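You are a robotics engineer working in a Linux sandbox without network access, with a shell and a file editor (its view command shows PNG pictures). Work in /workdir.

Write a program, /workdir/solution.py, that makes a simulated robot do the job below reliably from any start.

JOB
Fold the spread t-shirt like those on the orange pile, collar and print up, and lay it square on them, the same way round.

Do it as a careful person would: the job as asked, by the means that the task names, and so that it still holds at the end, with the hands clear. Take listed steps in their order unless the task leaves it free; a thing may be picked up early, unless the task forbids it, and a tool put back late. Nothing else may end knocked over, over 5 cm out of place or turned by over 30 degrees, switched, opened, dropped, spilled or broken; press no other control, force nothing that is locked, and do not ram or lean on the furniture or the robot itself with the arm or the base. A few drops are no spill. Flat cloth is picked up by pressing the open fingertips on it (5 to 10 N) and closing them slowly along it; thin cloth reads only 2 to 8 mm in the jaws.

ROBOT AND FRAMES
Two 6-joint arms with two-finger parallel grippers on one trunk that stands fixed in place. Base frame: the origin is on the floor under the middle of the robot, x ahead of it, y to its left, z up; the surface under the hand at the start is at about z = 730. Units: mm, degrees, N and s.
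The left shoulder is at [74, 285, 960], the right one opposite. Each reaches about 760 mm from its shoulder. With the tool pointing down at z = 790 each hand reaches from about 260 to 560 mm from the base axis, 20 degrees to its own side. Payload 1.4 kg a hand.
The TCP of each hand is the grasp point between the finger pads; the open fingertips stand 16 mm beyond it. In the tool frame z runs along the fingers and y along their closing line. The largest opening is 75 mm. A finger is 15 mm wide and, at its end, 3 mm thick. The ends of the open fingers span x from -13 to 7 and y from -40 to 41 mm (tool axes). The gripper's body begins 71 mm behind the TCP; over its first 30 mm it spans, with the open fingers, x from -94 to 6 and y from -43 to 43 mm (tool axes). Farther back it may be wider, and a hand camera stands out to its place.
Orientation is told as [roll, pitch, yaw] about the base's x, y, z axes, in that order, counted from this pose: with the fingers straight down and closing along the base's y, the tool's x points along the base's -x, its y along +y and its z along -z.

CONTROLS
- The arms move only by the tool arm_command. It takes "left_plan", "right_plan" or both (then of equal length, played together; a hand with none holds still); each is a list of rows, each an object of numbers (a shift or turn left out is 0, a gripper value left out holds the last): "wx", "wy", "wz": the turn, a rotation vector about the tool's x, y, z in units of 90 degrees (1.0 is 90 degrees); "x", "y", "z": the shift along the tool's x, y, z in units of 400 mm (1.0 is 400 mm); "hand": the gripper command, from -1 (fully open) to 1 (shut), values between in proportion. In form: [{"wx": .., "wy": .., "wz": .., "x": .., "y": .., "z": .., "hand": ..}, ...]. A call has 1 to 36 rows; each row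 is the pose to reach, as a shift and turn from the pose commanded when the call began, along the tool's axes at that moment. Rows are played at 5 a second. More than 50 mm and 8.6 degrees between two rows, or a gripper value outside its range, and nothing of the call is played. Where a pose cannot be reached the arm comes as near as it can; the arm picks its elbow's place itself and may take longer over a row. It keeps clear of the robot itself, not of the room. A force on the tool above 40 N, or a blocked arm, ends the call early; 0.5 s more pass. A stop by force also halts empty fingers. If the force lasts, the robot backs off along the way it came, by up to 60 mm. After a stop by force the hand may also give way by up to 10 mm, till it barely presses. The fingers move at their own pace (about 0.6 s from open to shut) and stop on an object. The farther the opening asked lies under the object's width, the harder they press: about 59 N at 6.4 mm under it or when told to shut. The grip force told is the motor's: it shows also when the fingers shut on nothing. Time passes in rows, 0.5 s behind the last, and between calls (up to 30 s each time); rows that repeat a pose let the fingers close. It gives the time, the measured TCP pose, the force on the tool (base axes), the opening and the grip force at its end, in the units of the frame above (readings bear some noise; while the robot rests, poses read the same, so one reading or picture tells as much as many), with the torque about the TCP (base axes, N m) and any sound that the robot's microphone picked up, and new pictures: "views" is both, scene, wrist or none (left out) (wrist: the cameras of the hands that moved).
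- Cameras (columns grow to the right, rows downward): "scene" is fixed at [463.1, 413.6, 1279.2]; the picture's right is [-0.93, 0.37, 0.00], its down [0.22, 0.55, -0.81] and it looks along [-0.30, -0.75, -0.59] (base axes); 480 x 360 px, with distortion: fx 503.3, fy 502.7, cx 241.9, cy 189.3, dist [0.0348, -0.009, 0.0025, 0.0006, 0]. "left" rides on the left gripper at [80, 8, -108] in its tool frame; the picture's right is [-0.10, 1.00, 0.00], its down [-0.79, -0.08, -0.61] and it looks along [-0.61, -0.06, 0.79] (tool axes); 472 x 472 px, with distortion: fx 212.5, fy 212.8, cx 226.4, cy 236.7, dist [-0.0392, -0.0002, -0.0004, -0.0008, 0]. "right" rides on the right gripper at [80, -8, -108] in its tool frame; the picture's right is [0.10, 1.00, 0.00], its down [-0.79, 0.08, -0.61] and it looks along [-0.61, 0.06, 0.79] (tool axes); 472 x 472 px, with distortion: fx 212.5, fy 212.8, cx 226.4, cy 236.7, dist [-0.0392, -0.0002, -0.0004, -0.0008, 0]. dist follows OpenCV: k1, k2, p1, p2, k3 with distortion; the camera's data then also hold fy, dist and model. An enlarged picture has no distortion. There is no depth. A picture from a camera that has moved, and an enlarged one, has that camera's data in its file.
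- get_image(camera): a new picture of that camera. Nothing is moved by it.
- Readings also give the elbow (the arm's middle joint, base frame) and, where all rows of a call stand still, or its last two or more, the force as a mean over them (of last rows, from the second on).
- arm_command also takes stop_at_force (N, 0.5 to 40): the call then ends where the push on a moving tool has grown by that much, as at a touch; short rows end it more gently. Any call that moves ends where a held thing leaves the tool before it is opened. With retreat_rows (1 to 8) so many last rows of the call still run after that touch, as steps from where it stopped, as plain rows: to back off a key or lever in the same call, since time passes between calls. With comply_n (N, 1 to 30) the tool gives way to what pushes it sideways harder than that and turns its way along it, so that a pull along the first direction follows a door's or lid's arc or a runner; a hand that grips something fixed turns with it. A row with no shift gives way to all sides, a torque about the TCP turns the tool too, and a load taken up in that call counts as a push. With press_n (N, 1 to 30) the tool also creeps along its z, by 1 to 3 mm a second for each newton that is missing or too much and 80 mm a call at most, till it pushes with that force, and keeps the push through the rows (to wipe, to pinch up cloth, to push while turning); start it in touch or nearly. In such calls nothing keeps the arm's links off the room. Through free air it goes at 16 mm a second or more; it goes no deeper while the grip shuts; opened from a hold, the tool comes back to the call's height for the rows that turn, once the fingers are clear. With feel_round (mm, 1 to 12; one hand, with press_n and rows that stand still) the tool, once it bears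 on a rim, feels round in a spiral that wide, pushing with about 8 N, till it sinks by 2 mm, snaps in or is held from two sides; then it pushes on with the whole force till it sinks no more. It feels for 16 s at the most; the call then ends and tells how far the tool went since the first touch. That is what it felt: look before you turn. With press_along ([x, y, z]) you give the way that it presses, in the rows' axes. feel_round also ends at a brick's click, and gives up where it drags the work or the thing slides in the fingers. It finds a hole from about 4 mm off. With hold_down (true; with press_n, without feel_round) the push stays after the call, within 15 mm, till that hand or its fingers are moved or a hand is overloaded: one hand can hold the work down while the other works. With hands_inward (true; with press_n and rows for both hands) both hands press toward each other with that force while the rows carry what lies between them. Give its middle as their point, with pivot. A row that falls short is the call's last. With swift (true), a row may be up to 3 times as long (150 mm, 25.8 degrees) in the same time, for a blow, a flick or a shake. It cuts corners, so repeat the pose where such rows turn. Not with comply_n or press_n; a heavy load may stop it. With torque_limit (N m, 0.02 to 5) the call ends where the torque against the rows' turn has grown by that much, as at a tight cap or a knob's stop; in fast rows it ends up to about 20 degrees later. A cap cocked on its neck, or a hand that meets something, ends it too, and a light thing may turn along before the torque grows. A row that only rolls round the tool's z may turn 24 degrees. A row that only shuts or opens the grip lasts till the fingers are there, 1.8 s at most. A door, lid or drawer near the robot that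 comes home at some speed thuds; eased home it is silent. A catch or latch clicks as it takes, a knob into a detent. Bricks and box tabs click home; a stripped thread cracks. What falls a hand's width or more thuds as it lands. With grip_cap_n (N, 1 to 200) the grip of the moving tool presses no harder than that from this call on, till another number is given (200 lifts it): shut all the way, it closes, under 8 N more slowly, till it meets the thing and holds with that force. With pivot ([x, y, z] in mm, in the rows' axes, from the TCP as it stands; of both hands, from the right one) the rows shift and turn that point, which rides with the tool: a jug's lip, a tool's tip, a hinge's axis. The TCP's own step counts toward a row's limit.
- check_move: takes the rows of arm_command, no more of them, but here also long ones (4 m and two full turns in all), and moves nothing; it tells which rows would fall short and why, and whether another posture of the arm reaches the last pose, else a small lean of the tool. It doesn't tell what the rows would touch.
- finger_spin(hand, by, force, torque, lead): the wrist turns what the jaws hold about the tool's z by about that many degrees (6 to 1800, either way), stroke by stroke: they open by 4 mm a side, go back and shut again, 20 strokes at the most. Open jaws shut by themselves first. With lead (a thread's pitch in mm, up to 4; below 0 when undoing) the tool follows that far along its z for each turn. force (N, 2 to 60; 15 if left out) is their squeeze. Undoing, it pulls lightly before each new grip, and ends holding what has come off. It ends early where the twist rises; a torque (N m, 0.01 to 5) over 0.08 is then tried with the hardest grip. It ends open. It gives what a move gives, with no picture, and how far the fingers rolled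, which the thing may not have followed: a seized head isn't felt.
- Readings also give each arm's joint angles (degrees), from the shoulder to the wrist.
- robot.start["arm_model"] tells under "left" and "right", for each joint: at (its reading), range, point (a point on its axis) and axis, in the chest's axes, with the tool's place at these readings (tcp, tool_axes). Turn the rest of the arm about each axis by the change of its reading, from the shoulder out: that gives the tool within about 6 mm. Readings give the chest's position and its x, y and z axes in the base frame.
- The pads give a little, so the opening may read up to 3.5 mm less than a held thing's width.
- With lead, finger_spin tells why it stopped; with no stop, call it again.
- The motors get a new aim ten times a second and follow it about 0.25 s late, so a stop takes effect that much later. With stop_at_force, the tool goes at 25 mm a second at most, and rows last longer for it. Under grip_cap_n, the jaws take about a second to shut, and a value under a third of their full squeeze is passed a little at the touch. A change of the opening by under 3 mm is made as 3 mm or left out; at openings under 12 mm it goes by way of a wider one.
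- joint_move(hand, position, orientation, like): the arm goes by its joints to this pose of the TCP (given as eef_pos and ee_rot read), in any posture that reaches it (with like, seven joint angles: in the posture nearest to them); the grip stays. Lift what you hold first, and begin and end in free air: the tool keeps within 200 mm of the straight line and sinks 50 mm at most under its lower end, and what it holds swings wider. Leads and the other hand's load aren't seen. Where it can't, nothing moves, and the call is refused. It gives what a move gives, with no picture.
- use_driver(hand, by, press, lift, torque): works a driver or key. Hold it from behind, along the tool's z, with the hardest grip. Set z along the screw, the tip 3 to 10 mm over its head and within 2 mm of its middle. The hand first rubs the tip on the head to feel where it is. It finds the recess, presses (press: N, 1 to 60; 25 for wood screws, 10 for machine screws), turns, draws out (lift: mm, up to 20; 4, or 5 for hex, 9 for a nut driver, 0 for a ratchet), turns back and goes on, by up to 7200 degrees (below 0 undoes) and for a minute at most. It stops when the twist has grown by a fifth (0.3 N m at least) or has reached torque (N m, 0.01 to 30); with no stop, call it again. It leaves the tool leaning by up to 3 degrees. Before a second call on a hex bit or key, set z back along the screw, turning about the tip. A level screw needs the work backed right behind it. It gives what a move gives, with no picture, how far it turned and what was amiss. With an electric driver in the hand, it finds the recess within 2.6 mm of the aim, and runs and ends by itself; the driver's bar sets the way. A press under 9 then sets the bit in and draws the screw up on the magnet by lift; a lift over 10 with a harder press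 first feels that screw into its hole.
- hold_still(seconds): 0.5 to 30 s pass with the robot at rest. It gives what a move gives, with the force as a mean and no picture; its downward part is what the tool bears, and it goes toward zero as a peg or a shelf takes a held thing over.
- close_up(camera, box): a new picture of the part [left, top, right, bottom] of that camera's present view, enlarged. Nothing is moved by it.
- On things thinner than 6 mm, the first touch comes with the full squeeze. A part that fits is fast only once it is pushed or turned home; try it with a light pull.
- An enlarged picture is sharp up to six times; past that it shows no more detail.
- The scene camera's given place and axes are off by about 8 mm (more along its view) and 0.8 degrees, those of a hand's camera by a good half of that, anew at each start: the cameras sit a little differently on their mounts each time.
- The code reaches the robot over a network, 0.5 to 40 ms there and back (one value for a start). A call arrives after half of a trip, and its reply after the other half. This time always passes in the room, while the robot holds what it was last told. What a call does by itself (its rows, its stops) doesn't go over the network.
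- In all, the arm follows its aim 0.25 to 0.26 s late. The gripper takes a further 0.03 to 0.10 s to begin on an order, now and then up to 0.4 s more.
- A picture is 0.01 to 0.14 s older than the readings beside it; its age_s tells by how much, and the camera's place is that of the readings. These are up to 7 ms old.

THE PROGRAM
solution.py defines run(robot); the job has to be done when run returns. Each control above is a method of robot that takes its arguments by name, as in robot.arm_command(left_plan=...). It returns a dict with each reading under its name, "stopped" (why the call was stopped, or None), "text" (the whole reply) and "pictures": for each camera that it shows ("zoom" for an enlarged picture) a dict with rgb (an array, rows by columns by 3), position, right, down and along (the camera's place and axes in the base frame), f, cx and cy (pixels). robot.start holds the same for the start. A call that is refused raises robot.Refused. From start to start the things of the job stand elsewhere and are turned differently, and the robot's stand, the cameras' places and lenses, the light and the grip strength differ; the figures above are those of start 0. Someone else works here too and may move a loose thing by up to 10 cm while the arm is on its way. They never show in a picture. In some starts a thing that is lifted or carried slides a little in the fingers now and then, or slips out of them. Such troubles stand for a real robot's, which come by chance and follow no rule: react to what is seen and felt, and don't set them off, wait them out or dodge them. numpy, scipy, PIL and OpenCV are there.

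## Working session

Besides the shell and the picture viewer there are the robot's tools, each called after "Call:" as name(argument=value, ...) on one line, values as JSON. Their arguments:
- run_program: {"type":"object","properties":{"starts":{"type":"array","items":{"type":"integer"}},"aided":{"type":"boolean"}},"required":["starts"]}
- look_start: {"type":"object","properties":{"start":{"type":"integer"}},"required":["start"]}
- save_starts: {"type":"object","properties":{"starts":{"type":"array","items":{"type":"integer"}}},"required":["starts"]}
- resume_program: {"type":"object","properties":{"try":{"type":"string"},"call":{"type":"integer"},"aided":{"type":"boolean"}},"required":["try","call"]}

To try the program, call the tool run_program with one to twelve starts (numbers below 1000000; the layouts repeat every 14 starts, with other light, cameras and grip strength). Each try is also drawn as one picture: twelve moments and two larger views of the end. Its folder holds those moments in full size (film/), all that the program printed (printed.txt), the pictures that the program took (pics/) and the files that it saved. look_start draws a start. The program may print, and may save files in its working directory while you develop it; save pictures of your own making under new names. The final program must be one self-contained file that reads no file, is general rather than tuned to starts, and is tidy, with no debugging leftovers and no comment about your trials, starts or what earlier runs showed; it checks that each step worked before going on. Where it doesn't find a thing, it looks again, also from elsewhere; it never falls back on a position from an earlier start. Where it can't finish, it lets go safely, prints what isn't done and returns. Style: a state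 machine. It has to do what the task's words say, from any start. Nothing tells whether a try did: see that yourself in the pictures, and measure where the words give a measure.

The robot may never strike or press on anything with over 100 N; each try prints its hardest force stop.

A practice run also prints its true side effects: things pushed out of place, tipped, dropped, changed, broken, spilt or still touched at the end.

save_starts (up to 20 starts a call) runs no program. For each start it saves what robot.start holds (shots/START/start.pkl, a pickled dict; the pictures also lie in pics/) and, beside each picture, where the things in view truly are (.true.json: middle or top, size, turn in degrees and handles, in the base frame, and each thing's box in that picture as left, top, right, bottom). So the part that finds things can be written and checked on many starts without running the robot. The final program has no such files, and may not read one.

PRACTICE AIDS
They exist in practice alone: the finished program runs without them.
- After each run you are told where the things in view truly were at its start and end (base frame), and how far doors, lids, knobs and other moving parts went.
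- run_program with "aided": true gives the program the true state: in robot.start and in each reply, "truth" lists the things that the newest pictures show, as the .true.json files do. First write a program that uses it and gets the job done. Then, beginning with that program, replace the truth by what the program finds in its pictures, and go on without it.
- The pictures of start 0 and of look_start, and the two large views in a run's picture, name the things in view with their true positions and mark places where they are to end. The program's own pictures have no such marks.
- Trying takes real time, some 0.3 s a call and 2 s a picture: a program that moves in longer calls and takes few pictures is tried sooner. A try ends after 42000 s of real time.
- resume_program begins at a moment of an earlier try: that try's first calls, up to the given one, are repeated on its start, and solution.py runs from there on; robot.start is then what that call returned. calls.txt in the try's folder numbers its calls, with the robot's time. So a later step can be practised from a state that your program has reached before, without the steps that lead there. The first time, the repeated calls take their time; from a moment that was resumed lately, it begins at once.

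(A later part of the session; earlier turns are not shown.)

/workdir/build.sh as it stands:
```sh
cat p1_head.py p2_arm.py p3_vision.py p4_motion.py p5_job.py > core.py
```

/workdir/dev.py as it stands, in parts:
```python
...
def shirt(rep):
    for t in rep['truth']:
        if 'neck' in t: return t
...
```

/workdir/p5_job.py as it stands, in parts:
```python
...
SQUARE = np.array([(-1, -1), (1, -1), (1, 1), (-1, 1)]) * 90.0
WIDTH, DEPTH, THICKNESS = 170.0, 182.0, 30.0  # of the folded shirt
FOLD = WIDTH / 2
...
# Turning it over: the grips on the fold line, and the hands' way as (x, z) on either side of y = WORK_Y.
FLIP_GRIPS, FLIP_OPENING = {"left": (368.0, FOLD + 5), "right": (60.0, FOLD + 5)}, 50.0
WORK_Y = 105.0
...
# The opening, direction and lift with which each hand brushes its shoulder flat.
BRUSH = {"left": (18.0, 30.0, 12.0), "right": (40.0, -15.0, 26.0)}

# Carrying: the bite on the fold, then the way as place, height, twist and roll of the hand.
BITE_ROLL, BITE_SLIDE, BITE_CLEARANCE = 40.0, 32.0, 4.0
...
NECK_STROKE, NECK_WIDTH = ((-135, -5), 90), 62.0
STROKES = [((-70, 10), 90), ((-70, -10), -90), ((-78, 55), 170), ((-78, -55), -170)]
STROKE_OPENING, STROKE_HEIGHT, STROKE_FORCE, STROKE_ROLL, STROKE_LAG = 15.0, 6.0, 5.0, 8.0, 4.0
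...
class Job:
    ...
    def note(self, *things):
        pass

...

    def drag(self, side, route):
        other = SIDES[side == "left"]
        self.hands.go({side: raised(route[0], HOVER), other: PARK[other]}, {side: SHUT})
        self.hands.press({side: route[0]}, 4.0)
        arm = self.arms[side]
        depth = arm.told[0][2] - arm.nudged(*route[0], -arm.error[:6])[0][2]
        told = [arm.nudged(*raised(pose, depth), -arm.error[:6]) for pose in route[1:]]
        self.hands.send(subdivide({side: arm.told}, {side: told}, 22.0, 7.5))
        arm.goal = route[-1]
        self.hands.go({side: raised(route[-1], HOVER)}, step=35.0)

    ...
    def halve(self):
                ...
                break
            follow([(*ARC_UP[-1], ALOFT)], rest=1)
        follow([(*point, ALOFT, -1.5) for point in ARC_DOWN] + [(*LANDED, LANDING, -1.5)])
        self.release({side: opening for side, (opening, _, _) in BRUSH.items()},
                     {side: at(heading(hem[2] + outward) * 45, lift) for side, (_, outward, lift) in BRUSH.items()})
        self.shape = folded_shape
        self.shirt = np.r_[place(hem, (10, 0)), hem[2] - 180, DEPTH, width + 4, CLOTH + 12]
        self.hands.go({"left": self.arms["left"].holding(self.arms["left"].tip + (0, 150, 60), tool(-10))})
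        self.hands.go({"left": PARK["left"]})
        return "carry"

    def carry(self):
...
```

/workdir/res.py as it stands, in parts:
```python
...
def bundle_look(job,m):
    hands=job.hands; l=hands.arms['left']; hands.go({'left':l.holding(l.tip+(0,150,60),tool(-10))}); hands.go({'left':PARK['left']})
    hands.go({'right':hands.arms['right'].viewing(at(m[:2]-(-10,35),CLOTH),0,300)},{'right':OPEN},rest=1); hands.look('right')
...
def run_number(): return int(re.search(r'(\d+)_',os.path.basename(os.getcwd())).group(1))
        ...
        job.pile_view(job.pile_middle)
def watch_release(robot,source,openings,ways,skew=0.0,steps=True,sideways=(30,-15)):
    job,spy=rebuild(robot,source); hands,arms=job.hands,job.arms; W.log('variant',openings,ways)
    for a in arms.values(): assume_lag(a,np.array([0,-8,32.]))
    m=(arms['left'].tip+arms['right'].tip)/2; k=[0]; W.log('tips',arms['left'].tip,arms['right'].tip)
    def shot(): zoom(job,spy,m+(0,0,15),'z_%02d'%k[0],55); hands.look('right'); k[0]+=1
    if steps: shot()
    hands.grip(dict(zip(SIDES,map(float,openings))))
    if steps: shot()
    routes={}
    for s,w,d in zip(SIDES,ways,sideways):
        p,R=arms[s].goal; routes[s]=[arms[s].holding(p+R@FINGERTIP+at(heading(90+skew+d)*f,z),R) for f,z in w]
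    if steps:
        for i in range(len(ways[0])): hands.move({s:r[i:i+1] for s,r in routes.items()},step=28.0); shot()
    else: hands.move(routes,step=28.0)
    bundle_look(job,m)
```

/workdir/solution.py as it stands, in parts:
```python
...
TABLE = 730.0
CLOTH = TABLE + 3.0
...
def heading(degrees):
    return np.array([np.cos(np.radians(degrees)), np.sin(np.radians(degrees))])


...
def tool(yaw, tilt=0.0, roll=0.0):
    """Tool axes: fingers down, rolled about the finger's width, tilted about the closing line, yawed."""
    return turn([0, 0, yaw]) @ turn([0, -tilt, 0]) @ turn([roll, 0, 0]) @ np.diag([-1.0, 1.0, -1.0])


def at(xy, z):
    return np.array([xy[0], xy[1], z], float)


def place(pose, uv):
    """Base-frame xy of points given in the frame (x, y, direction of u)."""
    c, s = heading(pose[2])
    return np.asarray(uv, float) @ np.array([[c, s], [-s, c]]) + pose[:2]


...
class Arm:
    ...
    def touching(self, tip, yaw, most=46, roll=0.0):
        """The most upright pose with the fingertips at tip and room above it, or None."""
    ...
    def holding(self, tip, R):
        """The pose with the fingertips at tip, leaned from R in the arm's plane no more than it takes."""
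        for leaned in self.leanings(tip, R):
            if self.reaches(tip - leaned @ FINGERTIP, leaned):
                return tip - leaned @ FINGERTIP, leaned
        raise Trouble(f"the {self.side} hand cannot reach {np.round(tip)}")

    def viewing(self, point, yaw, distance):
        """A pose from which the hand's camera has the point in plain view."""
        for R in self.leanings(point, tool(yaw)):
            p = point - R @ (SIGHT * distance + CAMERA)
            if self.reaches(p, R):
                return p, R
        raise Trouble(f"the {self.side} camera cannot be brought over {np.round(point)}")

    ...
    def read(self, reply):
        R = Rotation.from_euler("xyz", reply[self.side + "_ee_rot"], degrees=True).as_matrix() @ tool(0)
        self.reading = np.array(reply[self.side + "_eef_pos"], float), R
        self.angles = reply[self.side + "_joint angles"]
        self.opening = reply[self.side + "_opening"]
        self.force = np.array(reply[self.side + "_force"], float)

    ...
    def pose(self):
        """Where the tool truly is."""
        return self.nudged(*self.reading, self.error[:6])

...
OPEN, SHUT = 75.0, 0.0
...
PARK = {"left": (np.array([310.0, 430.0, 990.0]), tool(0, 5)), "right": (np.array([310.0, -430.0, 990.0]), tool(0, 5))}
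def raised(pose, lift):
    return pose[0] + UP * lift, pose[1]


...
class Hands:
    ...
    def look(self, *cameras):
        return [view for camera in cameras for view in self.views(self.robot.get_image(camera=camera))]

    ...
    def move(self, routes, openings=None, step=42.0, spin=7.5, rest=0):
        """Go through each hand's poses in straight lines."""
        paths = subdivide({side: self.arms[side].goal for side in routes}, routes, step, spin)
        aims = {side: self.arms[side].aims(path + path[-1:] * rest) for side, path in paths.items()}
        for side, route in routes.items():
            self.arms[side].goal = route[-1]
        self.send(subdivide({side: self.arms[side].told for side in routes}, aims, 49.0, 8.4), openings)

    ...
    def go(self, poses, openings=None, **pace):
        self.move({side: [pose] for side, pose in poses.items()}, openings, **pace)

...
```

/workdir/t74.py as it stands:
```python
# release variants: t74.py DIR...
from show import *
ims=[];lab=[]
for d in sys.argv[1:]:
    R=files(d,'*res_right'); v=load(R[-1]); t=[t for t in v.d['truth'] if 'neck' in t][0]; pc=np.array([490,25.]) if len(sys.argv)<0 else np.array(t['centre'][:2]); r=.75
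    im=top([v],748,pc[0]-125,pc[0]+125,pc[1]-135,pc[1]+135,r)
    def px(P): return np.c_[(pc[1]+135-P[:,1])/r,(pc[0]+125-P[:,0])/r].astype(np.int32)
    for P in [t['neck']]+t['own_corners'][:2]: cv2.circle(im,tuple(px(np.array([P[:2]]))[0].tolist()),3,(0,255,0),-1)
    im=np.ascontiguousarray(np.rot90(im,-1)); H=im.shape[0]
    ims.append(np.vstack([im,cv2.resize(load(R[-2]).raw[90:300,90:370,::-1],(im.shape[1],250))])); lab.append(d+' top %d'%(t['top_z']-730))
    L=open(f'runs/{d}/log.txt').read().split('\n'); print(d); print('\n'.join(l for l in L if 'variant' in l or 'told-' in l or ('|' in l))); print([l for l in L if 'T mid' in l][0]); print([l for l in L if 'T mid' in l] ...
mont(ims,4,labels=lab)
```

View /workdir/tmp/a.png

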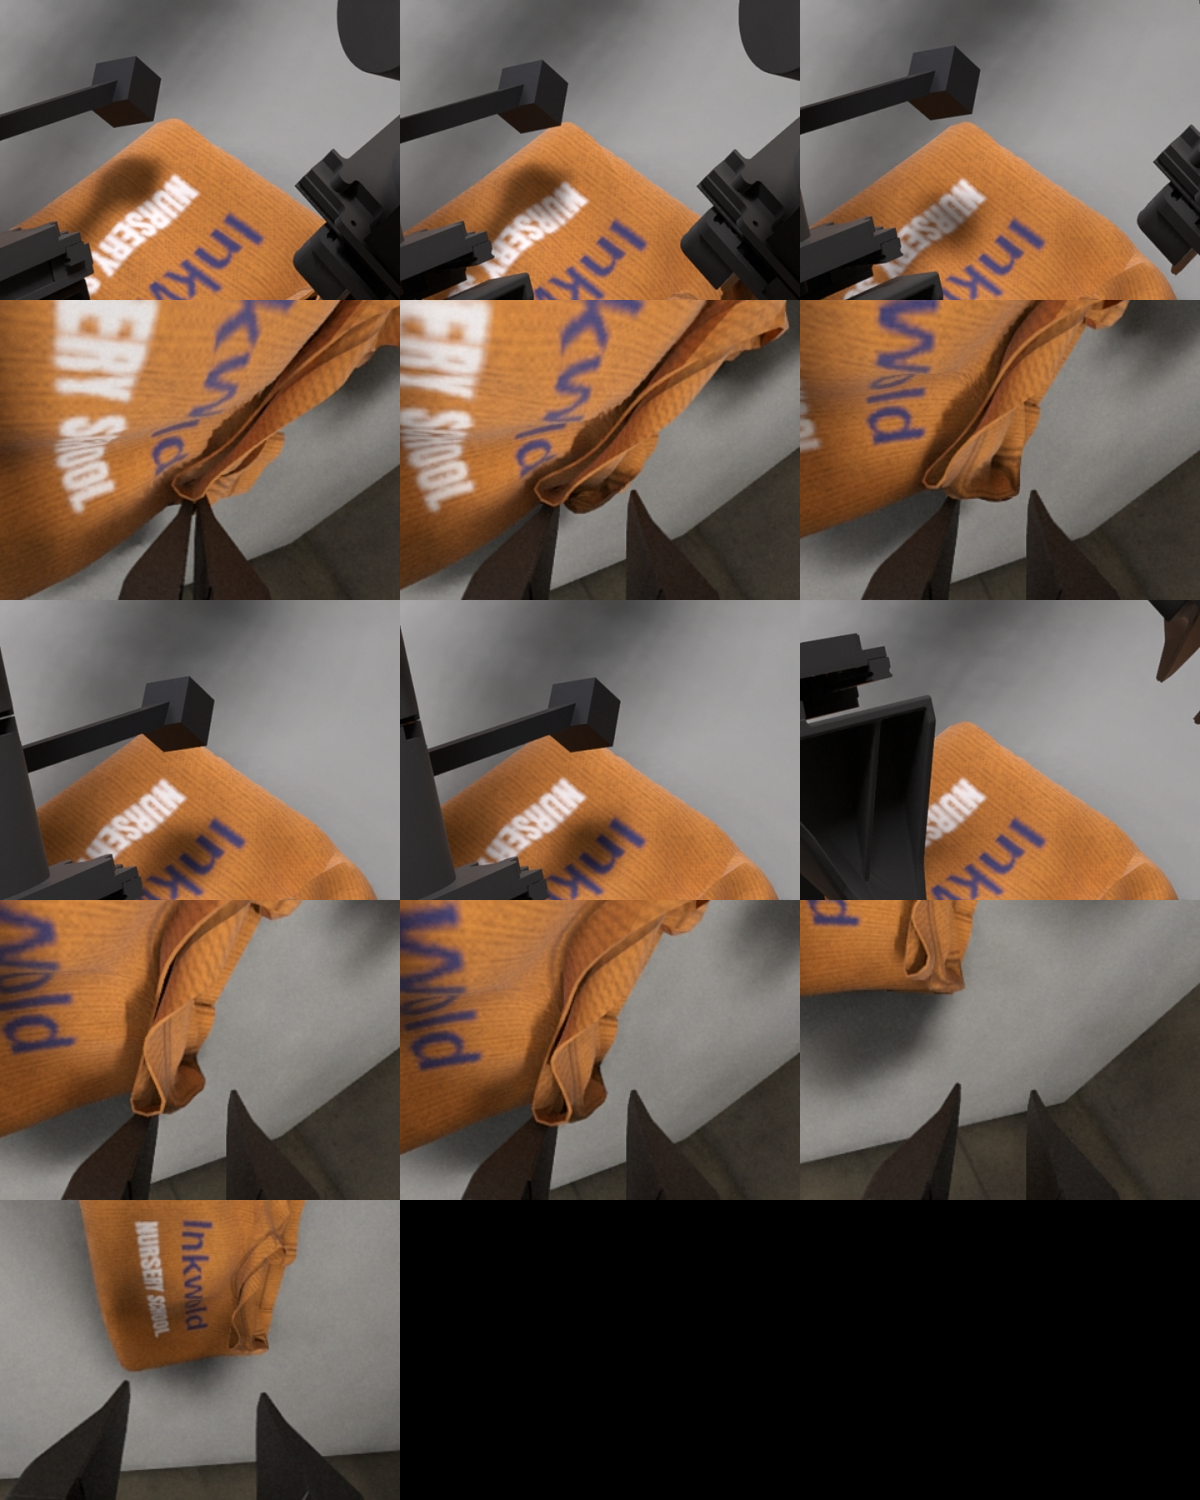

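```bash
cd /workdir && sed -i 's/load(R\[-2\])/load(R[max(-2,-len(R))])/' t74.py; python t74.py 101_start200 102_start200 103_start200 | grep -v '^told' | tail -16
```

```text
  #12 t113.5 r46 l tip[376,105,789] err[6,-4,-1] told[-11,7,3] F[1,-1,-1] op 17.7/0 | r tip[526,106,767] err[-4,-6,-24] told[2,10,34] F[7,4,-2] op 39.6/0 
  #15 t114.7 r57 l tip[391,77,865] err[4,-9,1] told[-2,6,9] F[0,0,-2] op 17.7/0 | r tip[534,88,857] err[7,4,-3] told[-4,-3,16] F[3,1,0] op 39.6/0 
      T mid [462  18 743] top 772 neck [458  61 765] hem [430 107 486 109] slv [422  49 455   0]
      T mid [471  20 744] top 785 neck [473  70 767] hem [437 111 496 111] slv [429  50 463   2]
102_start200
variant (18, 40) ([(28, 12), (55, 12), (60, 35), (40, 110)], [(35, 26), (70, 26), (77, 42), (50, 110)])
  #1 t110.4 r10 l tip[403,68,755] err[4,-1,1] told[-9,4,-10] F[0,0,2] op 17.7/0 | r tip[527,74,757] err[5,10,7] told[-3,-6,-13] F[-1,-1,4] op 39.4/0 
  #2 t112.5 r27 l tip[382,92,867] err[6,-9,2] told[-3,7,7] F[0,1,-2] op 17.7/0 | r tip[536,115,856] err[4,3,-4] told[-2,-5,13] F[3,2,0] op 39.6/0 
      T mid [462  18 743] top 772 neck [458  61 765] hem [430 107 486 109] slv [422  49 455   0]
      T mid [472  20 744] top 788 neck [476  66 765] hem [438 111 498 111] slv [431  50 464   2]
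103_start200
variant (18, 40) ([(30, 12), (60, 12), (66, 35), (45, 110)], [(42, 26), (85, 26), (92, 42), (65, 110)])
  #1 t110.4 r9 l tip[403,68,755] err[4,-1,1] told[-9,4,-10] F[0,0,2] op 17.7/0 | r tip[527,74,757] err[5,10,7] told[-3,-6,-13] F[-1,-1,4] op 39.4/0 
  #2 t112.7 r27 l tip[373,99,864] err[0,-6,-1] told[3,4,10] F[0,1,-3] op 17.7/0 | r tip[534,126,850] err[0,0,-9] told[1,-3,16] F[2,2,-1] op 39.6/0 
      T mid [462  18 743] top 772 neck [458  61 765] hem [430 107 486 109] slv [422  49 455   0]
      T mid [473  20 744] top 786 neck [476  65 768] hem [438 111 498 111] slv [431  50 464   2]
```

View /workdir/tmp/a.png

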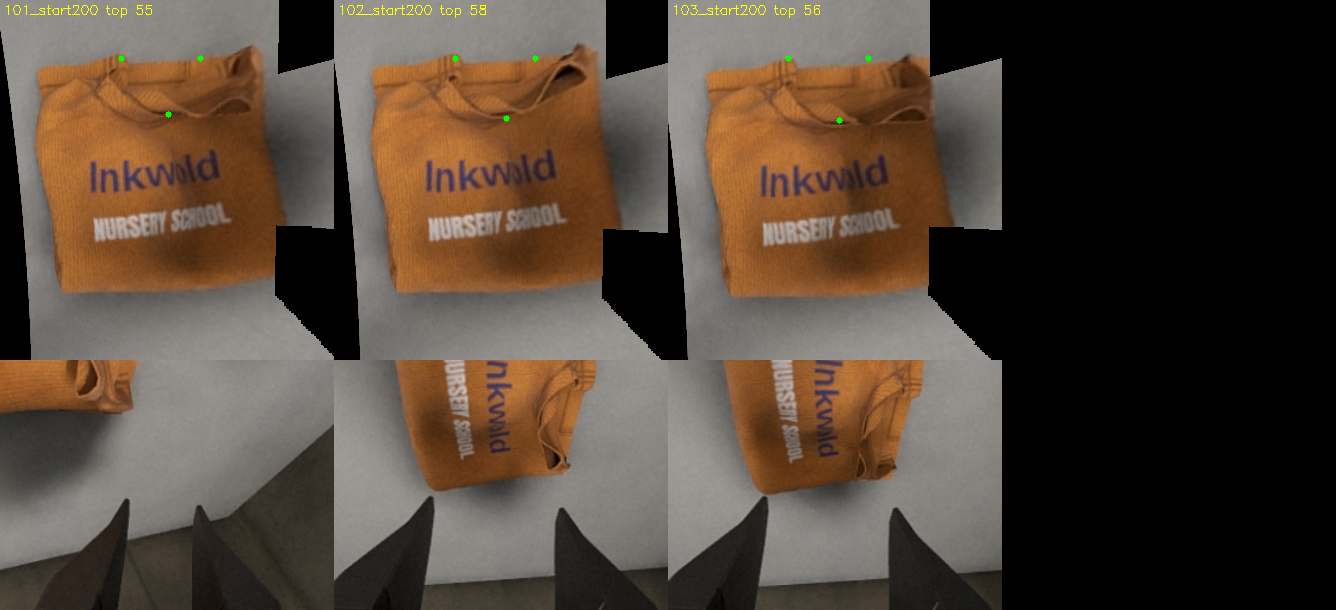

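```bash
cd /workdir; python - <<'E'
s=open('res.py').read()
s=s.replace("steps=True,sideways=(30,-15)):","steps=True,sideways=(30,-15),second=None):")
s=s.replace("""    else: hands.move(routes,step=28.0)
    bundle_look(job,m)""","""    else: hands.move(routes,step=28.0)
    bundle_look(job,m)
    if second:
        arm=arms['right']; v,a,b,z=second; hem=np.r_[m[:2]+heading(90+skew)*42,90+skew]
        A,B=(arm.touching(at(place(hem,(u,-v)),TABLE+z),skew) for u in (a,b))
        hands.go({'right':raised(A,50)},{'right':SHUT}); hands.go({'right':A},step=25.0); hands.move({'right':[B,raised(B,60)]},step=22.0)
        hands.go({'right':arm.viewing(at(m[:2]-(-10,35),CLOTH),0,300)},{'right':OPEN},rest=1); hands.look('right')""")
open('res.py','w').write(s)
E
cat > tmp/sol_res.py <<'E'
import sys; sys.path.insert(0,'/workdir')
import res
L=[(28,12),(55,12),(60,35),(40,110)]
V={104:dict(openings=(18,40),ways=(L,[(35,24),(70,24),(77,42),(50,110)]),skew=5,steps=False,sideways=(30,15)),
   105:dict(openings=(18,30),ways=(L,[(35,18),(70,18),(77,38),(50,110)]),skew=5,steps=False,sideways=(30,5)),
   106:dict(openings=(18,40),ways=(res.LEFT,[(22,26),(45,26),(50,42),(22,110)]),skew=5,steps=False,second=(35,-85,25,30))}
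def run(robot): res.watch_release(robot,'093',**V[res.run_number()])
E
cp tmp/sol_res.py solution.py
```

```text
(no output)
```

Call:
resume_program(try="093_start200", call=93, aided=true)

```text
start 200: the program ran to its end; ended at 118 s after 6 calls; force stops 0; side effects: none; picture: runs/104_start200/film.png
truly, at the start (base frame, mm): orange t-shirt middle [416.0, -57.0, 732.0], its own corners (two of the hem, then the upper outer ends) [[636.0, -185.0, 732.0], [604.0, 115.0, 733.0], [291.0, 162.0, 733.0], [340.0, -296.0, 733.0]], the middle of its top edge [237.0, -76.0, 732.0], 100% lying open; folded orange t-shirt middle [312.0, -471.0, 781.0], turned -90.0 degrees; folded orange t-shirt middle [318.0, -473.0, 760.0], turned -89.0 degrees; folded orange t-shirt middle [312.0, -468.0, 740.0], turned -91.0 degrees
truly, at the end (base frame, mm): orange t-shirt middle [470.0, 22.0, 744.0], its own corners (two of the hem, then the upper outer ends) [[434.0, 112.0, 745.0], [493.0, 113.0, 738.0], [429.0, 50.0, 751.0], [463.0, 2.0, 735.0]], the middle of its top edge [468.0, 82.0, 767.0], 26% lying open
```

Call:
resume_program(try="093_start200", call=93, aided=true)

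```text
start 200: the program ran to its end; ended at 118 s after 6 calls; force stops 0; side effects: none; picture: runs/105_start200/film.png
truly, at the start (base frame, mm): orange t-shirt middle [416.0, -57.0, 732.0], its own corners (two of the hem, then the upper outer ends) [[636.0, -185.0, 732.0], [604.0, 115.0, 733.0], [291.0, 162.0, 733.0], [340.0, -296.0, 733.0]], the middle of its top edge [237.0, -76.0, 732.0], 100% lying open; folded orange t-shirt middle [312.0, -471.0, 781.0], turned -90.0 degrees; folded orange t-shirt middle [318.0, -473.0, 760.0], turned -89.0 degrees; folded orange t-shirt middle [312.0, -468.0, 740.0], turned -91.0 degrees
truly, at the end (base frame, mm): orange t-shirt middle [470.0, 22.0, 744.0], its own corners (two of the hem, then the upper outer ends) [[433.0, 111.0, 745.0], [493.0, 112.0, 737.0], [428.0, 50.0, 751.0], [462.0, 2.0, 735.0]], the middle of its top edge [454.0, 110.0, 750.0], 26% lying open
```

Call:
resume_program(try="093_start200", call=93, aided=true)

```text
start 200: the program ran to its end; ended at 124 s after 11 calls; force stops 0; side effects: none; picture: runs/106_start200/film.png
truly, at the start (base frame, mm): orange t-shirt middle [416.0, -57.0, 732.0], its own corners (two of the hem, then the upper outer ends) [[636.0, -185.0, 732.0], [604.0, 115.0, 733.0], [291.0, 162.0, 733.0], [340.0, -296.0, 733.0]], the middle of its top edge [237.0, -76.0, 732.0], 100% lying open; folded orange t-shirt middle [312.0, -471.0, 781.0], turned -90.0 degrees; folded orange t-shirt middle [318.0, -473.0, 760.0], turned -89.0 degrees; folded orange t-shirt middle [312.0, -468.0, 740.0], turned -91.0 degrees
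truly, at the end (base frame, mm): orange t-shirt middle [471.0, 21.0, 744.0], its own corners (two of the hem, then the upper outer ends) [[436.0, 111.0, 746.0], [497.0, 111.0, 737.0], [430.0, 50.0, 751.0], [463.0, 1.0, 735.0]], the middle of its top edge [460.0, 106.0, 753.0], 26% lying open
```

```bash
cd /workdir && cp tmp/sol_093.py solution.py; python t74.py 104_start200 105_start200 106_start200 | grep -v '^told'; tail -8 runs/106_start200/log.txt
```

```text
104_start200
variant (18, 40) ([(28, 12), (55, 12), (60, 35), (40, 110)], [(35, 24), (70, 24), (77, 42), (50, 110)])
  #1 t110.4 r9 l tip[403,68,755] err[4,-1,1] told[-9,4,-10] F[0,0,2] op 17.7/0 | r tip[527,74,757] err[5,10,7] told[-3,-6,-13] F[-1,-1,4] op 39.4/0 
  #2 t112.5 r24 l tip[382,91,867] err[5,-10,2] told[-3,7,7] F[0,1,-2] op 17.7/0 | r tip[508,111,851] err[2,1,-9] told[1,-1,23] F[-1,0,-1] op 39.6/0 
      T mid [462  18 743] top 772 neck [458  61 765] hem [430 107 486 109] slv [422  49 455   0]
      T mid [470  22 744] top 773 neck [468  82 767] hem [434 112 493 113] slv [429  50 463   2]
105_start200
variant (18, 30) ([(28, 12), (55, 12), (60, 35), (40, 110)], [(35, 18), (70, 18), (77, 38), (50, 110)])
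  #1 t110.4 r8 l tip[403,68,755] err[4,-1,1] told[-9,4,-10] F[0,0,2] op 17.7/0 | r tip[527,71,755] err[5,8,4] told[-3,-4,-10] F[0,-1,4] op 29.4/0 
  #2 t112.5 r22 l tip[382,92,867] err[6,-9,2] told[-3,7,7] F[0,1,-2] op 17.7/0 | r tip[514,112,845] err[0,0,-15] told[2,0,28] F[-1,0,-1] op 29.6/0 
      T mid [462  18 743] top 772 neck [458  61 765] hem [430 107 486 109] slv [422  49 455   0]
      T mid [470  22 744] top 772 neck [454 110 749] hem [433 111 493 112] slv [428  50 462   2]
106_start200
variant (18, 40) ([(22, 12), (45, 12), (50, 35), (22, 110)], [(22, 26), (45, 26), (50, 42), (22, 110)])
  #1 t110.4 r9 l tip[403,68,755] err[4,-1,1] told[-9,4,-10] F[0,0,2] op 17.7/0 | r tip[527,74,757] err[5,10,7] told[-3,-6,-13] F[-1,-1,4] op 39.4/0 
  #2 t112.4 r25 l tip[390,80,865] err[4,-7,0] told[-1,5,9] F[0,1,-3] op 17.7/0 | r tip[528,83,847] err[2,-2,-13] told[2,1,26] F[-1,0,-2] op 39.6/0 
      T mid [462  18 743] top 772 neck [458  61 765] hem [430 107 486 109] slv [422  49 455   0]
      T mid [471  21 744] top 772 neck [460 106 753] hem [436 111 497 111] slv [430  50 463   1]
  #3 t114.1 r30 l tip[394,220,923] err[3,-10,-2] told[-3,15,-1] F[-4,1,-1] op 17.7/0 
  #4 t115.9 r31 l tip[307,422,974] err[-7,-8,0] told[7,8,9] F[0,1,-3] op 17.7/0 
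  #5 t117.7 r32 r tip[460,0,885] err[-3,-1,-14] told[2,2,23] F[1,1,-1] op 74.6/0 
  #7 t119.0 r34 r tip[493,25,801] err[-6,-1,-12] told[9,4,6] F[-6,-4,0] op 0.0/43 
  #8 t119.9 r35 r tip[493,20,751] err[-6,-6,-12] told[4,1,-2] F[0,1,0] op 0.0/43 
  #9 t122.2 r52 r tip[489,137,811] err[0,1,-16] told[1,2,30] F[0,0,-1] op 0.0/43 
      T mid [471  21 744] top 772 neck [460 106 753] hem [436 111 497 111] slv [430  50 463   1]
  #10 t123.9 r54 r tip[463,-3,885] err[0,-4,-14] told[1,3,26] F[0,-1,-2] op 75.0/0 
```

View /workdir/tmp/a.png

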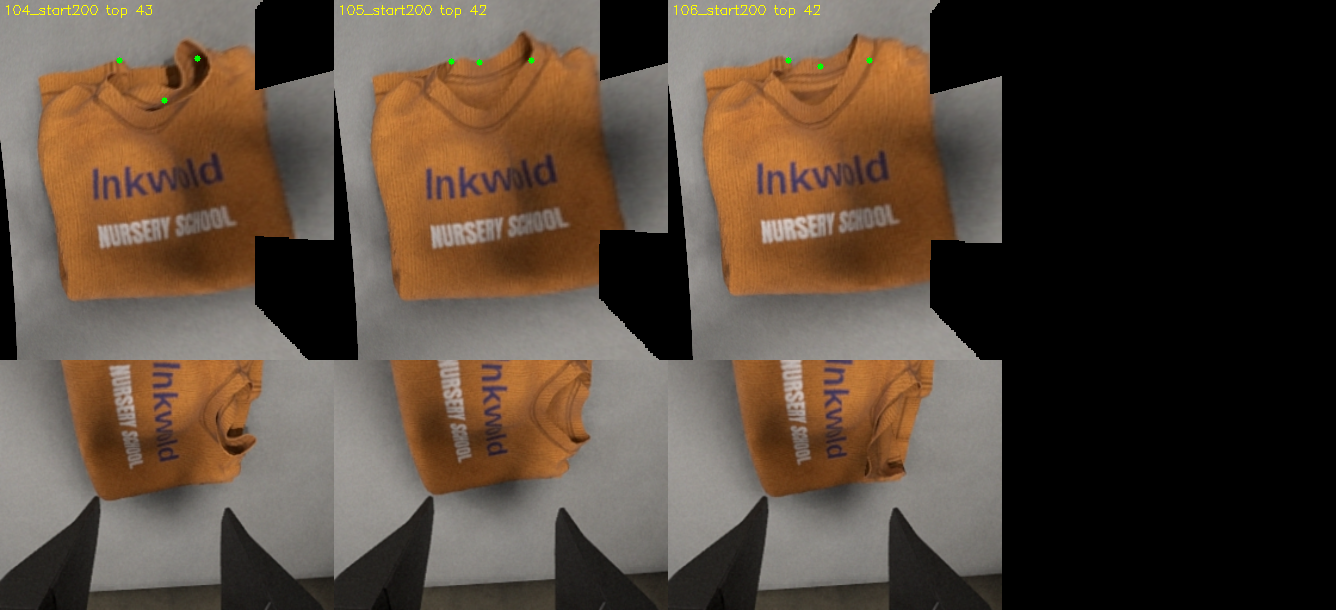

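```bash
cd /workdir; mkdir -p tmp/src093 && cp p?_*.py tmp/src093/ && python - <<'E'
s=open('p5_job.py').read()
def rep(a,b):
    global s
    assert s.count(a)==1,(a,s.count(a))
    s=s.replace(a,b)
rep('WIDTH, DEPTH, THICKNESS = 170.0,','WIDTH, DEPTH, THICKNESS = 164.0,')
rep('{"left": (368.0, FOLD + 5), "right": (60.0, FOLD + 5)}','{"left": (368.0, FOLD + 3), "right": (60.0, FOLD + 3)}')
rep('''"right": (40.0, -15.0, 26.0)}
''','''"right": (40.0, -15.0, 26.0)}
COLLAR_PASS = [((95, 35), 31), ((-15, 35), 26)]  # a fingertip's way over the folded shirt, as place and height
''')
rep('''    def drag(self, side, route):''','''    def brush_collar(self):
        """Pass a fingertip just over the far shoulder, to turn it forward if it has stayed folded back."""
        arm = self.arms["right"]
        start, end = (arm.holding(at(place(self.shirt, uv), TABLE + z), tool(self.shirt[2] + 90)) for uv, z in COLLAR_PASS)
        self.hands.move({"right": [raised(start, 70), raised(start, 25)]}, {"right": SHUT})
        sag = arm.goal[0][2] - arm.pose[0][2]
        self.note("sag", sag)
        self.hands.move({"right": [raised(start, sag), raised(end, sag), raised(end, 60)]}, step=22.0)

    def drag(self, side, route):''')
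rep('''        self.hands.go({"left": PARK["left"]})
        return "carry"''','''        self.hands.go({"left": PARK["left"]})
        self.brush_collar()
        return "carry"''')
rep('''((-78, -55), -170)]''','''((-78, -55), -170), ((-145, 52), 90)]''')
open('p5_job.py','w').write(s)
E
sh build.sh && python mock.py q 2>&1 | grep -v '^Done'; cat runs/070_start148/solution.py; sed -n 60,80p wrap.py
```

```text
0 t=214 calls 145 pics 47 survey:46 shift:160 flip:75 side:54 halve:32 carry:256 lay:536 smooth:534 inspect:533
1 t=226 calls 155 pics 47 survey:62 shift:170 flip:81 side:55 halve:34 carry:240 lay:472 smooth:485 inspect:528
2 t=224 calls 154 pics 47 survey:48 shift:163 flip:82 side:59 halve:27 carry:229 lay:498 smooth:454 inspect:526
3 t=223 calls 152 pics 47 survey:73 shift:173 flip:76 side:57 halve:33 carry:241 lay:492 smooth:498 inspect:526
4 t=226 calls 155 pics 47 survey:47 shift:163 flip:66 side:56 halve:37 carry:261 lay:503 smooth:508 inspect:533
5 t=223 calls 153 pics 47 survey:74 shift:172 flip:80 side:57 halve:31 carry:240 lay:469 smooth:482 inspect:528
6 t=226 calls 156 pics 47 survey:82 shift:174 flip:54 side:58 halve:33 carry:231 lay:489 smooth:498 inspect:526
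7 t=227 calls 157 pics 47 survey:54 shift:167 flip:80 side:57 halve:30 carry:246 lay:493 smooth:501 inspect:529
8 t=236 calls 162 pics 50 survey:58 shift:128 flip:76 side:55 halve:24 carry:228 lay:463 smooth:475 inspect:531
9 t=228 calls 155 pics 47 survey:46 shift:164 flip:86 side:58 halve:29 carry:219 lay:510 smooth:514 inspect:533
10 t=226 calls 158 pics 48 survey:60 shift:169 flip:81 side:57 halve:29 carry:207 lay:535 smooth:534 inspect:533
11 t=238 calls 163 pics 50 survey:67 shift:170 flip:104 side:55 halve:32 carry:230 lay:444 smooth:461 inspect:528
12 t=226 calls 155 pics 47 survey:43 shift:163 flip:69 side:56 halve:31 carry:234 lay:506 smooth:513 inspect:532
13 t=228 calls 156 pics 47 survey:40 shift:155 flip:77 side:57 halve:33 carry:225 lay:508 smooth:512 inspect:533
import sys; sys.path.insert(0,'/workdir')
import wrap
def run(robot): wrap.main(robot)
    except Exception as e:
        log(traceback.format_exc()); print(state,repr(e)[:150])
    print('end',state,'t=%.0f real=%.0f'%(spy.last['time_s'],time.time()-spy.t0))
```

```bash
cd /workdir && cp core.py tmp/core_107.py && cp runs/070_start148/solution.py solution.py
```

```text
(no output)
```

Call:
run_program(starts=[196,197,198,199,200,201,202,203,204,205,206,207], aided=true)

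```text
start 196: the program ran to its end; ended at 232 s after 193 calls; force stops 0; side effects: none; picture: runs/107_start196/film.png
truly, at the start (base frame, mm): orange t-shirt middle [420.0, -46.0, 732.0], its own corners (two of the hem, then the upper outer ends) [[610.0, -215.0, 732.0], [639.0, 84.0, 733.0], [342.0, 193.0, 733.0], [297.0, -265.0, 733.0]], the middle of its top edge [241.0, -28.0, 732.0], 100% lying open; folded orange t-shirt middle [312.0, -521.0, 781.0], turned -90.0 degrees; folded orange t-shirt middle [318.0, -523.0, 760.0], turned -89.0 degrees; folded orange t-shirt middle [312.0, -518.0, 740.0], turned -91.0 degrees
truly, at the end (base frame, mm): orange t-shirt middle [308.0, -525.0, 802.0], its own corners (two of the hem, then the upper outer ends) [[388.0, -512.0, 801.0], [373.0, -557.0, 801.0], [348.0, -478.0, 805.0], [358.0, -546.0, 799.0]], the middle of its top edge [405.0, -535.0, 807.0], 27% lying open; folded orange t-shirt middle [312.0, -521.0, 781.0], turned -90.0 degrees; folded orange t-shirt middle [312.0, -518.0, 740.0], turned -91.0 degrees
Done: the shirt lies on the pile, its size off by 2 mm and its edges by up to 1 mm
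end None t=232 real=2134

start 197: the program ran to its end; ended at 225 s after 193 calls; force stops 0; side effects: none; picture: runs/107_start197/film.png
truly, at the start (base frame, mm): orange t-shirt middle [494.0, 42.0, 732.0], its own corners (two of the hem, then the upper outer ends) [[702.0, -105.0, 732.0], [697.0, 196.0, 732.0], [389.0, 270.0, 733.0], [397.0, -190.0, 733.0]], the middle of its top edge [314.0, 39.0, 732.0], 100% lying open; folded orange t-shirt middle [412.0, -371.0, 781.0], turned -90.0 degrees; folded orange t-shirt middle [418.0, -373.0, 760.0], turned -89.0 degrees; folded orange t-shirt middle [412.0, -368.0, 740.0], turned -91.0 degrees
truly, at the end (base frame, mm): orange t-shirt middle [396.0, -372.0, 802.0], its own corners (two of the hem, then the upper outer ends) [[495.0, -360.0, 801.0], [495.0, -404.0, 798.0], [412.0, -331.0, 817.0], [395.0, -375.0, 796.0]], the middle of its top edge [476.0, -379.0, 797.0], 28% lying open; folded orange t-shirt middle [412.0, -371.0, 781.0], turned -90.0 degrees; folded orange t-shirt middle [418.0, -373.0, 760.0], turned -89.0 degrees; folded orange t-shirt middle [412.0, -368.0, 740.0], turned -91.0 degrees
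Done: the shirt lies on the pile, its size off by 7 mm and its edges by up to 8 mm
end None t=225 real=2051

start 198: the program ran to its end; ended at 229 s after 201 calls; force stops 0; side effects: none; picture: runs/107_start198/film.png
truly, at the start (base frame, mm): orange t-shirt middle [397.0, 90.0, 732.0], its own corners (two of the hem, then the upper outer ends) [[622.0, -29.0, 732.0], [578.0, 269.0, 732.0], [264.0, 303.0, 733.0], [331.0, -152.0, 733.0]], the middle of its top edge [219.0, 64.0, 732.0], 100% lying open; folded orange t-shirt middle [312.0, -321.0, 781.0], turned -90.0 degrees; folded orange t-shirt middle [318.0, -323.0, 760.0], turned -89.0 degrees; folded orange t-shirt middle [312.0, -318.0, 740.0], turned -91.0 degrees
truly, at the end (base frame, mm): orange t-shirt middle [309.0, -325.0, 802.0], its own corners (two of the hem, then the upper outer ends) [[403.0, -315.0, 801.0], [409.0, -342.0, 798.0], [324.0, -279.0, 808.0], [313.0, -325.0, 796.0]], the middle of its top edge [391.0, -323.0, 809.0], 27% lying open; folded orange t-shirt middle [312.0, -321.0, 781.0], turned -90.0 degrees; folded orange t-shirt middle [318.0, -323.0, 760.0], turned -89.0 degrees; folded orange t-shirt middle [312.0, -318.0, 740.0], turned -91.0 degrees
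Done: the shirt lies on the pile, its size off by 6 mm and its edges by up to 11 mm
end None t=229 real=2168

start 199: the program ran to its end; ended at 235 s after 197 calls; force stops 0; side effects: none; picture: runs/107_start199/film.png
truly, at the start (base frame, mm): orange t-shirt middle [526.0, 87.0, 732.0], its own corners (two of the hem, then the upper outer ends) [[709.0, -90.0, 732.0], [750.0, 209.0, 732.0], [458.0, 329.0, 733.0], [395.0, -127.0, 733.0]], the middle of its top edge [348.0, 112.0, 732.0], 100% lying open; folded orange t-shirt middle [412.0, -321.0, 781.0], turned -90.0 degrees; folded orange t-shirt middle [418.0, -323.0, 760.0], turned -89.0 degrees; folded orange t-shirt middle [412.0, -318.0, 740.0], turned -91.0 degrees
truly, at the end (base frame, mm): orange t-shirt middle [398.0, -319.0, 803.0], its own corners (two of the hem, then the upper outer ends) [[492.0, -289.0, 801.0], [473.0, -335.0, 800.0], [425.0, -278.0, 814.0], [410.0, -297.0, 799.0]], the middle of its top edge [492.0, -333.0, 802.0], 27% lying open; folded orange t-shirt middle [412.0, -321.0, 781.0], turned -90.0 degrees; folded orange t-shirt middle [418.0, -323.0, 760.0], turned -89.0 degrees; folded orange t-shirt middle [412.0, -318.0, 740.0], turned -91.0 degrees
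Done: the shirt lies on the pile, its size off by 12 mm and its edges by up to 14 mm
end None t=235 real=2202

start 200: the program ran to its end; ended at 247 s after 225 calls; force stops 0; side effects: none; picture: runs/107_start200/film.png
truly, at the start (base frame, mm): orange t-shirt middle [416.0, -57.0, 732.0], its own corners (two of the hem, then the upper outer ends) [[636.0, -185.0, 732.0], [604.0, 115.0, 733.0], [291.0, 162.0, 733.0], [340.0, -296.0, 733.0]], the middle of its top edge [237.0, -76.0, 732.0], 100% lying open; folded orange t-shirt middle [312.0, -471.0, 781.0], turned -90.0 degrees; folded orange t-shirt middle [318.0, -473.0, 760.0], turned -89.0 degrees; folded orange t-shirt middle [312.0, -468.0, 740.0], turned -91.0 degrees
truly, at the end (base frame, mm): orange t-shirt middle [308.0, -470.0, 802.0], its own corners (two of the hem, then the upper outer ends) [[396.0, -467.0, 801.0], [387.0, -494.0, 797.0], [339.0, -424.0, 808.0], [353.0, -475.0, 797.0]], the middle of its top edge [396.0, -470.0, 813.0], 27% lying open; folded orange t-shirt middle [311.0, -472.0, 781.0], turned -90.0 degrees; folded orange t-shirt middle [318.0, -473.0, 760.0], turned -89.0 degrees; folded orange t-shirt middle [312.0, -468.0, 740.0], turned -91.0 degrees
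Done: the shirt lies on the pile, its size off by 6 mm and its edges by up to 10 mm
end None t=247 real=2363

start 201: the program ran to its end; ended at 228 s after 193 calls; force stops 0; side effects: none; picture: runs/107_start201/film.png
truly, at the start (base frame, mm): orange t-shirt middle [509.0, 101.0, 732.0], its own corners (two of the hem, then the upper outer ends) [[728.0, -29.0, 732.0], [699.0, 271.0, 732.0], [386.0, 321.0, 733.0], [431.0, -138.0, 733.0]], the middle of its top edge [330.0, 84.0, 732.0], 100% lying open; folded orange t-shirt middle [412.0, -371.0, 781.0], turned -90.0 degrees; folded orange t-shirt middle [418.0, -373.0, 760.0], turned -89.0 degrees; folded orange t-shirt middle [412.0, -368.0, 740.0], turned -91.0 degrees
truly, at the end (base frame, mm): orange t-shirt middle [400.0, -362.0, 802.0], its own corners (two of the hem, then the upper outer ends) [[483.0, -347.0, 800.0], [473.0, -378.0, 797.0], [452.0, -328.0, 803.0], [412.0, -347.0, 800.0]], the middle of its top edge [494.0, -364.0, 798.0], 28% lying open; folded orange t-shirt middle [411.0, -367.0, 781.0], turned -91.0 degrees; folded orange t-shirt middle [418.0, -369.0, 760.0], turned -90.0 degrees; folded orange t-shirt middle [411.0, -363.0, 740.0], turned -92.0 degrees
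Done: the shirt lies on the pile, its size off by 10 mm and its edges by up to 20 mm
end None t=228 real=2033

start 202: the program ran to its end; ended at 233 s after 201 calls; force stops 0; side effects: none; picture: runs/107_start202/film.png
truly, at the start (base frame, mm): orange t-shirt middle [501.0, 123.0, 732.0], its own corners (two of the hem, then the upper outer ends) [[678.0, -60.0, 732.0], [729.0, 237.0, 732.0], [440.0, 366.0, 733.0], [363.0, -87.0, 733.0]], the middle of its top edge [324.0, 153.0, 732.0], 100% lying open; folded orange t-shirt middle [412.0, -321.0, 781.0], turned -90.0 degrees; folded orange t-shirt middle [418.0, -323.0, 760.0], turned -89.0 degrees; folded orange t-shirt middle [412.0, -318.0, 740.0], turned -91.0 degrees
truly, at the end (base frame, mm): orange t-shirt middle [402.0, -319.0, 802.0], its own corners (two of the hem, then the upper outer ends) [[499.0, -300.0, 803.0], [497.0, -347.0, 798.0], [437.0, -277.0, 805.0], [423.0, -331.0, 796.0]], the middle of its top edge [487.0, -321.0, 804.0], 28% lying open; folded orange t-shirt middle [412.0, -321.0, 781.0], turned -90.0 degrees; folded orange t-shirt middle [418.0, -323.0, 760.0], turned -89.0 degrees; folded orange t-shirt middle [412.0, -318.0, 740.0], turned -91.0 degrees
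Done: the shirt lies on the pile, its size off by 6 mm and its edges by up to 11 mm
end None t=233 real=2055

start 203: the program ran to its end; ended at 231 s after 201 calls; force stops 0; side effects: none; picture: runs/107_start203/film.png
truly, at the start (base frame, mm): orange t-shirt middle [429.0, 78.0, 732.0], its own corners (two of the hem, then the upper outer ends) [[627.0, -81.0, 732.0], [641.0, 220.0, 732.0], [338.0, 313.0, 733.0], [318.0, -147.0, 733.0]], the middle of its top edge [249.0, 86.0, 732.0], 100% lying open; folded orange t-shirt middle [312.0, -371.0, 781.0], turned -90.0 degrees; folded orange t-shirt middle [319.0, -373.0, 760.0], turned -89.0 degrees; folded orange t-shirt middle [313.0, -368.0, 740.0], turned -91.0 degrees
truly, at the end (base frame, mm): orange t-shirt middle [306.0, -377.0, 802.0], its own corners (two of the hem, then the upper outer ends) [[403.0, -337.0, 803.0], [405.0, -407.0, 798.0], [334.0, -333.0, 809.0], [313.0, -370.0, 796.0]], the middle of its top edge [389.0, -377.0, 797.0], 28% lying open; folded orange t-shirt middle [312.0, -371.0, 781.0], turned -90.0 degrees; folded orange t-shirt middle [319.0, -373.0, 760.0], turned -89.0 degrees; folded orange t-shirt middle [313.0, -368.0, 740.0], turned -91.0 degrees
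Done: the shirt lies on the pile, its size off by 18 mm and its edges by up to 13 mm
end None t=231 real=2202

start 204: the program ran to its end; ended at 233 s after 202 calls; force stops 0; side effects: none; picture: runs/107_start204/film.png
truly, at the start (base frame, mm): orange t-shirt middle [467.0, -4.0, 732.0], its own corners (two of the hem, then the upper outer ends) [[635.0, -195.0, 732.0], [700.0, 99.0, 732.0], [418.0, 242.0, 733.0], [319.0, -207.0, 733.0]], the middle of its top edge [291.0, 35.0, 732.0], 100% lying open; folded orange t-shirt middle [362.0, -421.0, 781.0], turned -90.0 degrees; folded orange t-shirt middle [368.0, -423.0, 760.0], turned -89.0 degrees; folded orange t-shirt middle [362.0, -418.0, 740.0], turned -91.0 degrees
truly, at the end (base frame, mm): orange t-shirt middle [347.0, -425.0, 802.0], its own corners (two of the hem, then the upper outer ends) [[437.0, -421.0, 800.0], [438.0, -449.0, 802.0], [388.0, -386.0, 809.0], [355.0, -426.0, 802.0]], the middle of its top edge [429.0, -437.0, 797.0], 28% lying open; folded orange t-shirt middle [362.0, -421.0, 781.0], turned -90.0 degrees; folded orange t-shirt middle [368.0, -423.0, 760.0], turned -89.0 degrees; folded orange t-shirt middle [362.0, -418.0, 740.0], turned -91.0 degrees
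Done: the shirt lies on the pile, its size off by 9 mm and its edges by up to 12 mm
end None t=233 real=2125

start 205: the program ran to its end; ended at 235 s after 204 calls; force stops 0; side effects: none; picture: runs/107_start205/film.png
truly, at the start (base frame, mm): orange t-shirt middle [432.0, -45.0, 732.0], its own corners (two of the hem, then the upper outer ends) [[616.0, -221.0, 732.0], [655.0, 78.0, 733.0], [362.0, 197.0, 733.0], [302.0, -260.0, 733.0]], the middle of its top edge [254.0, -21.0, 732.0], 100% lying open; folded orange t-shirt middle [312.0, -471.0, 781.0], turned -90.0 degrees; folded orange t-shirt middle [318.0, -473.0, 760.0], turned -89.0 degrees; folded orange t-shirt middle [312.0, -468.0, 740.0], turned -91.0 degrees
truly, at the end (base frame, mm): orange t-shirt middle [300.0, -465.0, 802.0], its own corners (two of the hem, then the upper outer ends) [[389.0, -448.0, 800.0], [393.0, -497.0, 799.0], [322.0, -426.0, 815.0], [314.0, -446.0, 799.0]], the middle of its top edge [385.0, -474.0, 812.0], 27% lying open; folded orange t-shirt middle [318.0, -473.0, 760.0], turned -89.0 degrees; folded orange t-shirt middle [312.0, -468.0, 740.0], turned -91.0 degrees
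Done: the shirt lies on the pile, its size off by 10 mm and its edges by up to 19 mm
end None t=235 real=2293

start 206: the program ran to its end; ended at 233 s after 203 calls; force stops 0; side effects: none; picture: runs/107_start206/film.png
truly, at the start (base frame, mm): orange t-shirt middle [481.0, -89.0, 732.0], its own corners (two of the hem, then the upper outer ends) [[695.0, -227.0, 732.0], [677.0, 73.0, 732.0], [366.0, 134.0, 733.0], [394.0, -325.0, 733.0]], the middle of its top edge [301.0, -100.0, 732.0], 100% lying open; folded orange t-shirt middle [362.0, -521.0, 781.0], turned -90.0 degrees; folded orange t-shirt middle [368.0, -523.0, 760.0], turned -89.0 degrees; folded orange t-shirt middle [362.0, -518.0, 740.0], turned -91.0 degrees
truly, at the end (base frame, mm): orange t-shirt middle [350.0, -518.0, 802.0], its own corners (two of the hem, then the upper outer ends) [[445.0, -511.0, 807.0], [440.0, -551.0, 798.0], [391.0, -492.0, 806.0], [354.0, -510.0, 799.0]], the middle of its top edge [436.0, -521.0, 802.0], 30% lying open; folded orange t-shirt middle [362.0, -522.0, 781.0], turned -90.0 degrees; folded orange t-shirt middle [368.0, -523.0, 760.0], turned -89.0 degrees; folded orange t-shirt middle [362.0, -518.0, 740.0], turned -91.0 degrees
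Done: the shirt lies on the pile, its size off by 19 mm and its edges by up to 22 mm
end None t=233 real=2264

start 207: the program ran to its end; ended at 250 s after 220 calls; force stops 0; side effects: none; picture: runs/107_start207/film.png
truly, at the start (base frame, mm): orange t-shirt middle [479.0, 92.0, 732.0], its own corners (two of the hem, then the upper outer ends) [[618.0, -120.0, 732.0], [723.0, 162.0, 732.0], [465.0, 344.0, 733.0], [303.0, -88.0, 733.0]], the middle of its top edge [310.0, 156.0, 732.0], 100% lying open; folded orange t-shirt middle [362.0, -371.0, 781.0], turned -90.0 degrees; folded orange t-shirt middle [368.0, -373.0, 760.0], turned -89.0 degrees; folded orange t-shirt middle [362.0, -368.0, 740.0], turned -91.0 degrees
truly, at the end (base frame, mm): orange t-shirt middle [347.0, -376.0, 802.0], its own corners (two of the hem, then the upper outer ends) [[437.0, -363.0, 801.0], [440.0, -412.0, 799.0], [379.0, -316.0, 805.0], [345.0, -384.0, 796.0]], the middle of its top edge [431.0, -378.0, 815.0], 28% lying open; folded orange t-shirt middle [362.0, -371.0, 781.0], turned -90.0 degrees; folded orange t-shirt middle [368.0, -373.0, 760.0], turned -89.0 degrees; folded orange t-shirt middle [362.0, -368.0, 740.0], turned -91.0 degrees
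Done: the shirt lies on the pile, its size off by 8 mm and its edges by up to 12 mm
end None t=250 real=2381
```

```bash
cd /workdir && cp tmp/sol_093.py solution.py; grep -H "TROUBLE\|again\|STOP\|sag" runs/107_*/log.txt | cut -c1-150
```

```text
runs/107_start196/log.txt:  > again right
runs/107_start196/log.txt:  > sag 2.34
runs/107_start197/log.txt:  > sag -2.33
runs/107_start198/log.txt:  > sag 4.66
runs/107_start199/log.txt:  > overhang again right 22
runs/107_start199/log.txt:  > sag -1.2
runs/107_start200/log.txt:  > overhang again right 18
runs/107_start200/log.txt:  > again right
runs/107_start200/log.txt:  > overhang again right 34
runs/107_start200/log.txt:  > sag 0.51
runs/107_start201/log.txt:  > sag 0.59
runs/107_start202/log.txt:  > sag 2.87
runs/107_start203/log.txt:  > sag 4.49
runs/107_start204/log.txt:  > sag 0.75
runs/107_start205/log.txt:  > sag 2.14
runs/107_start206/log.txt:  > sag 1.17
runs/107_start207/log.txt:  > sag 2.79
```

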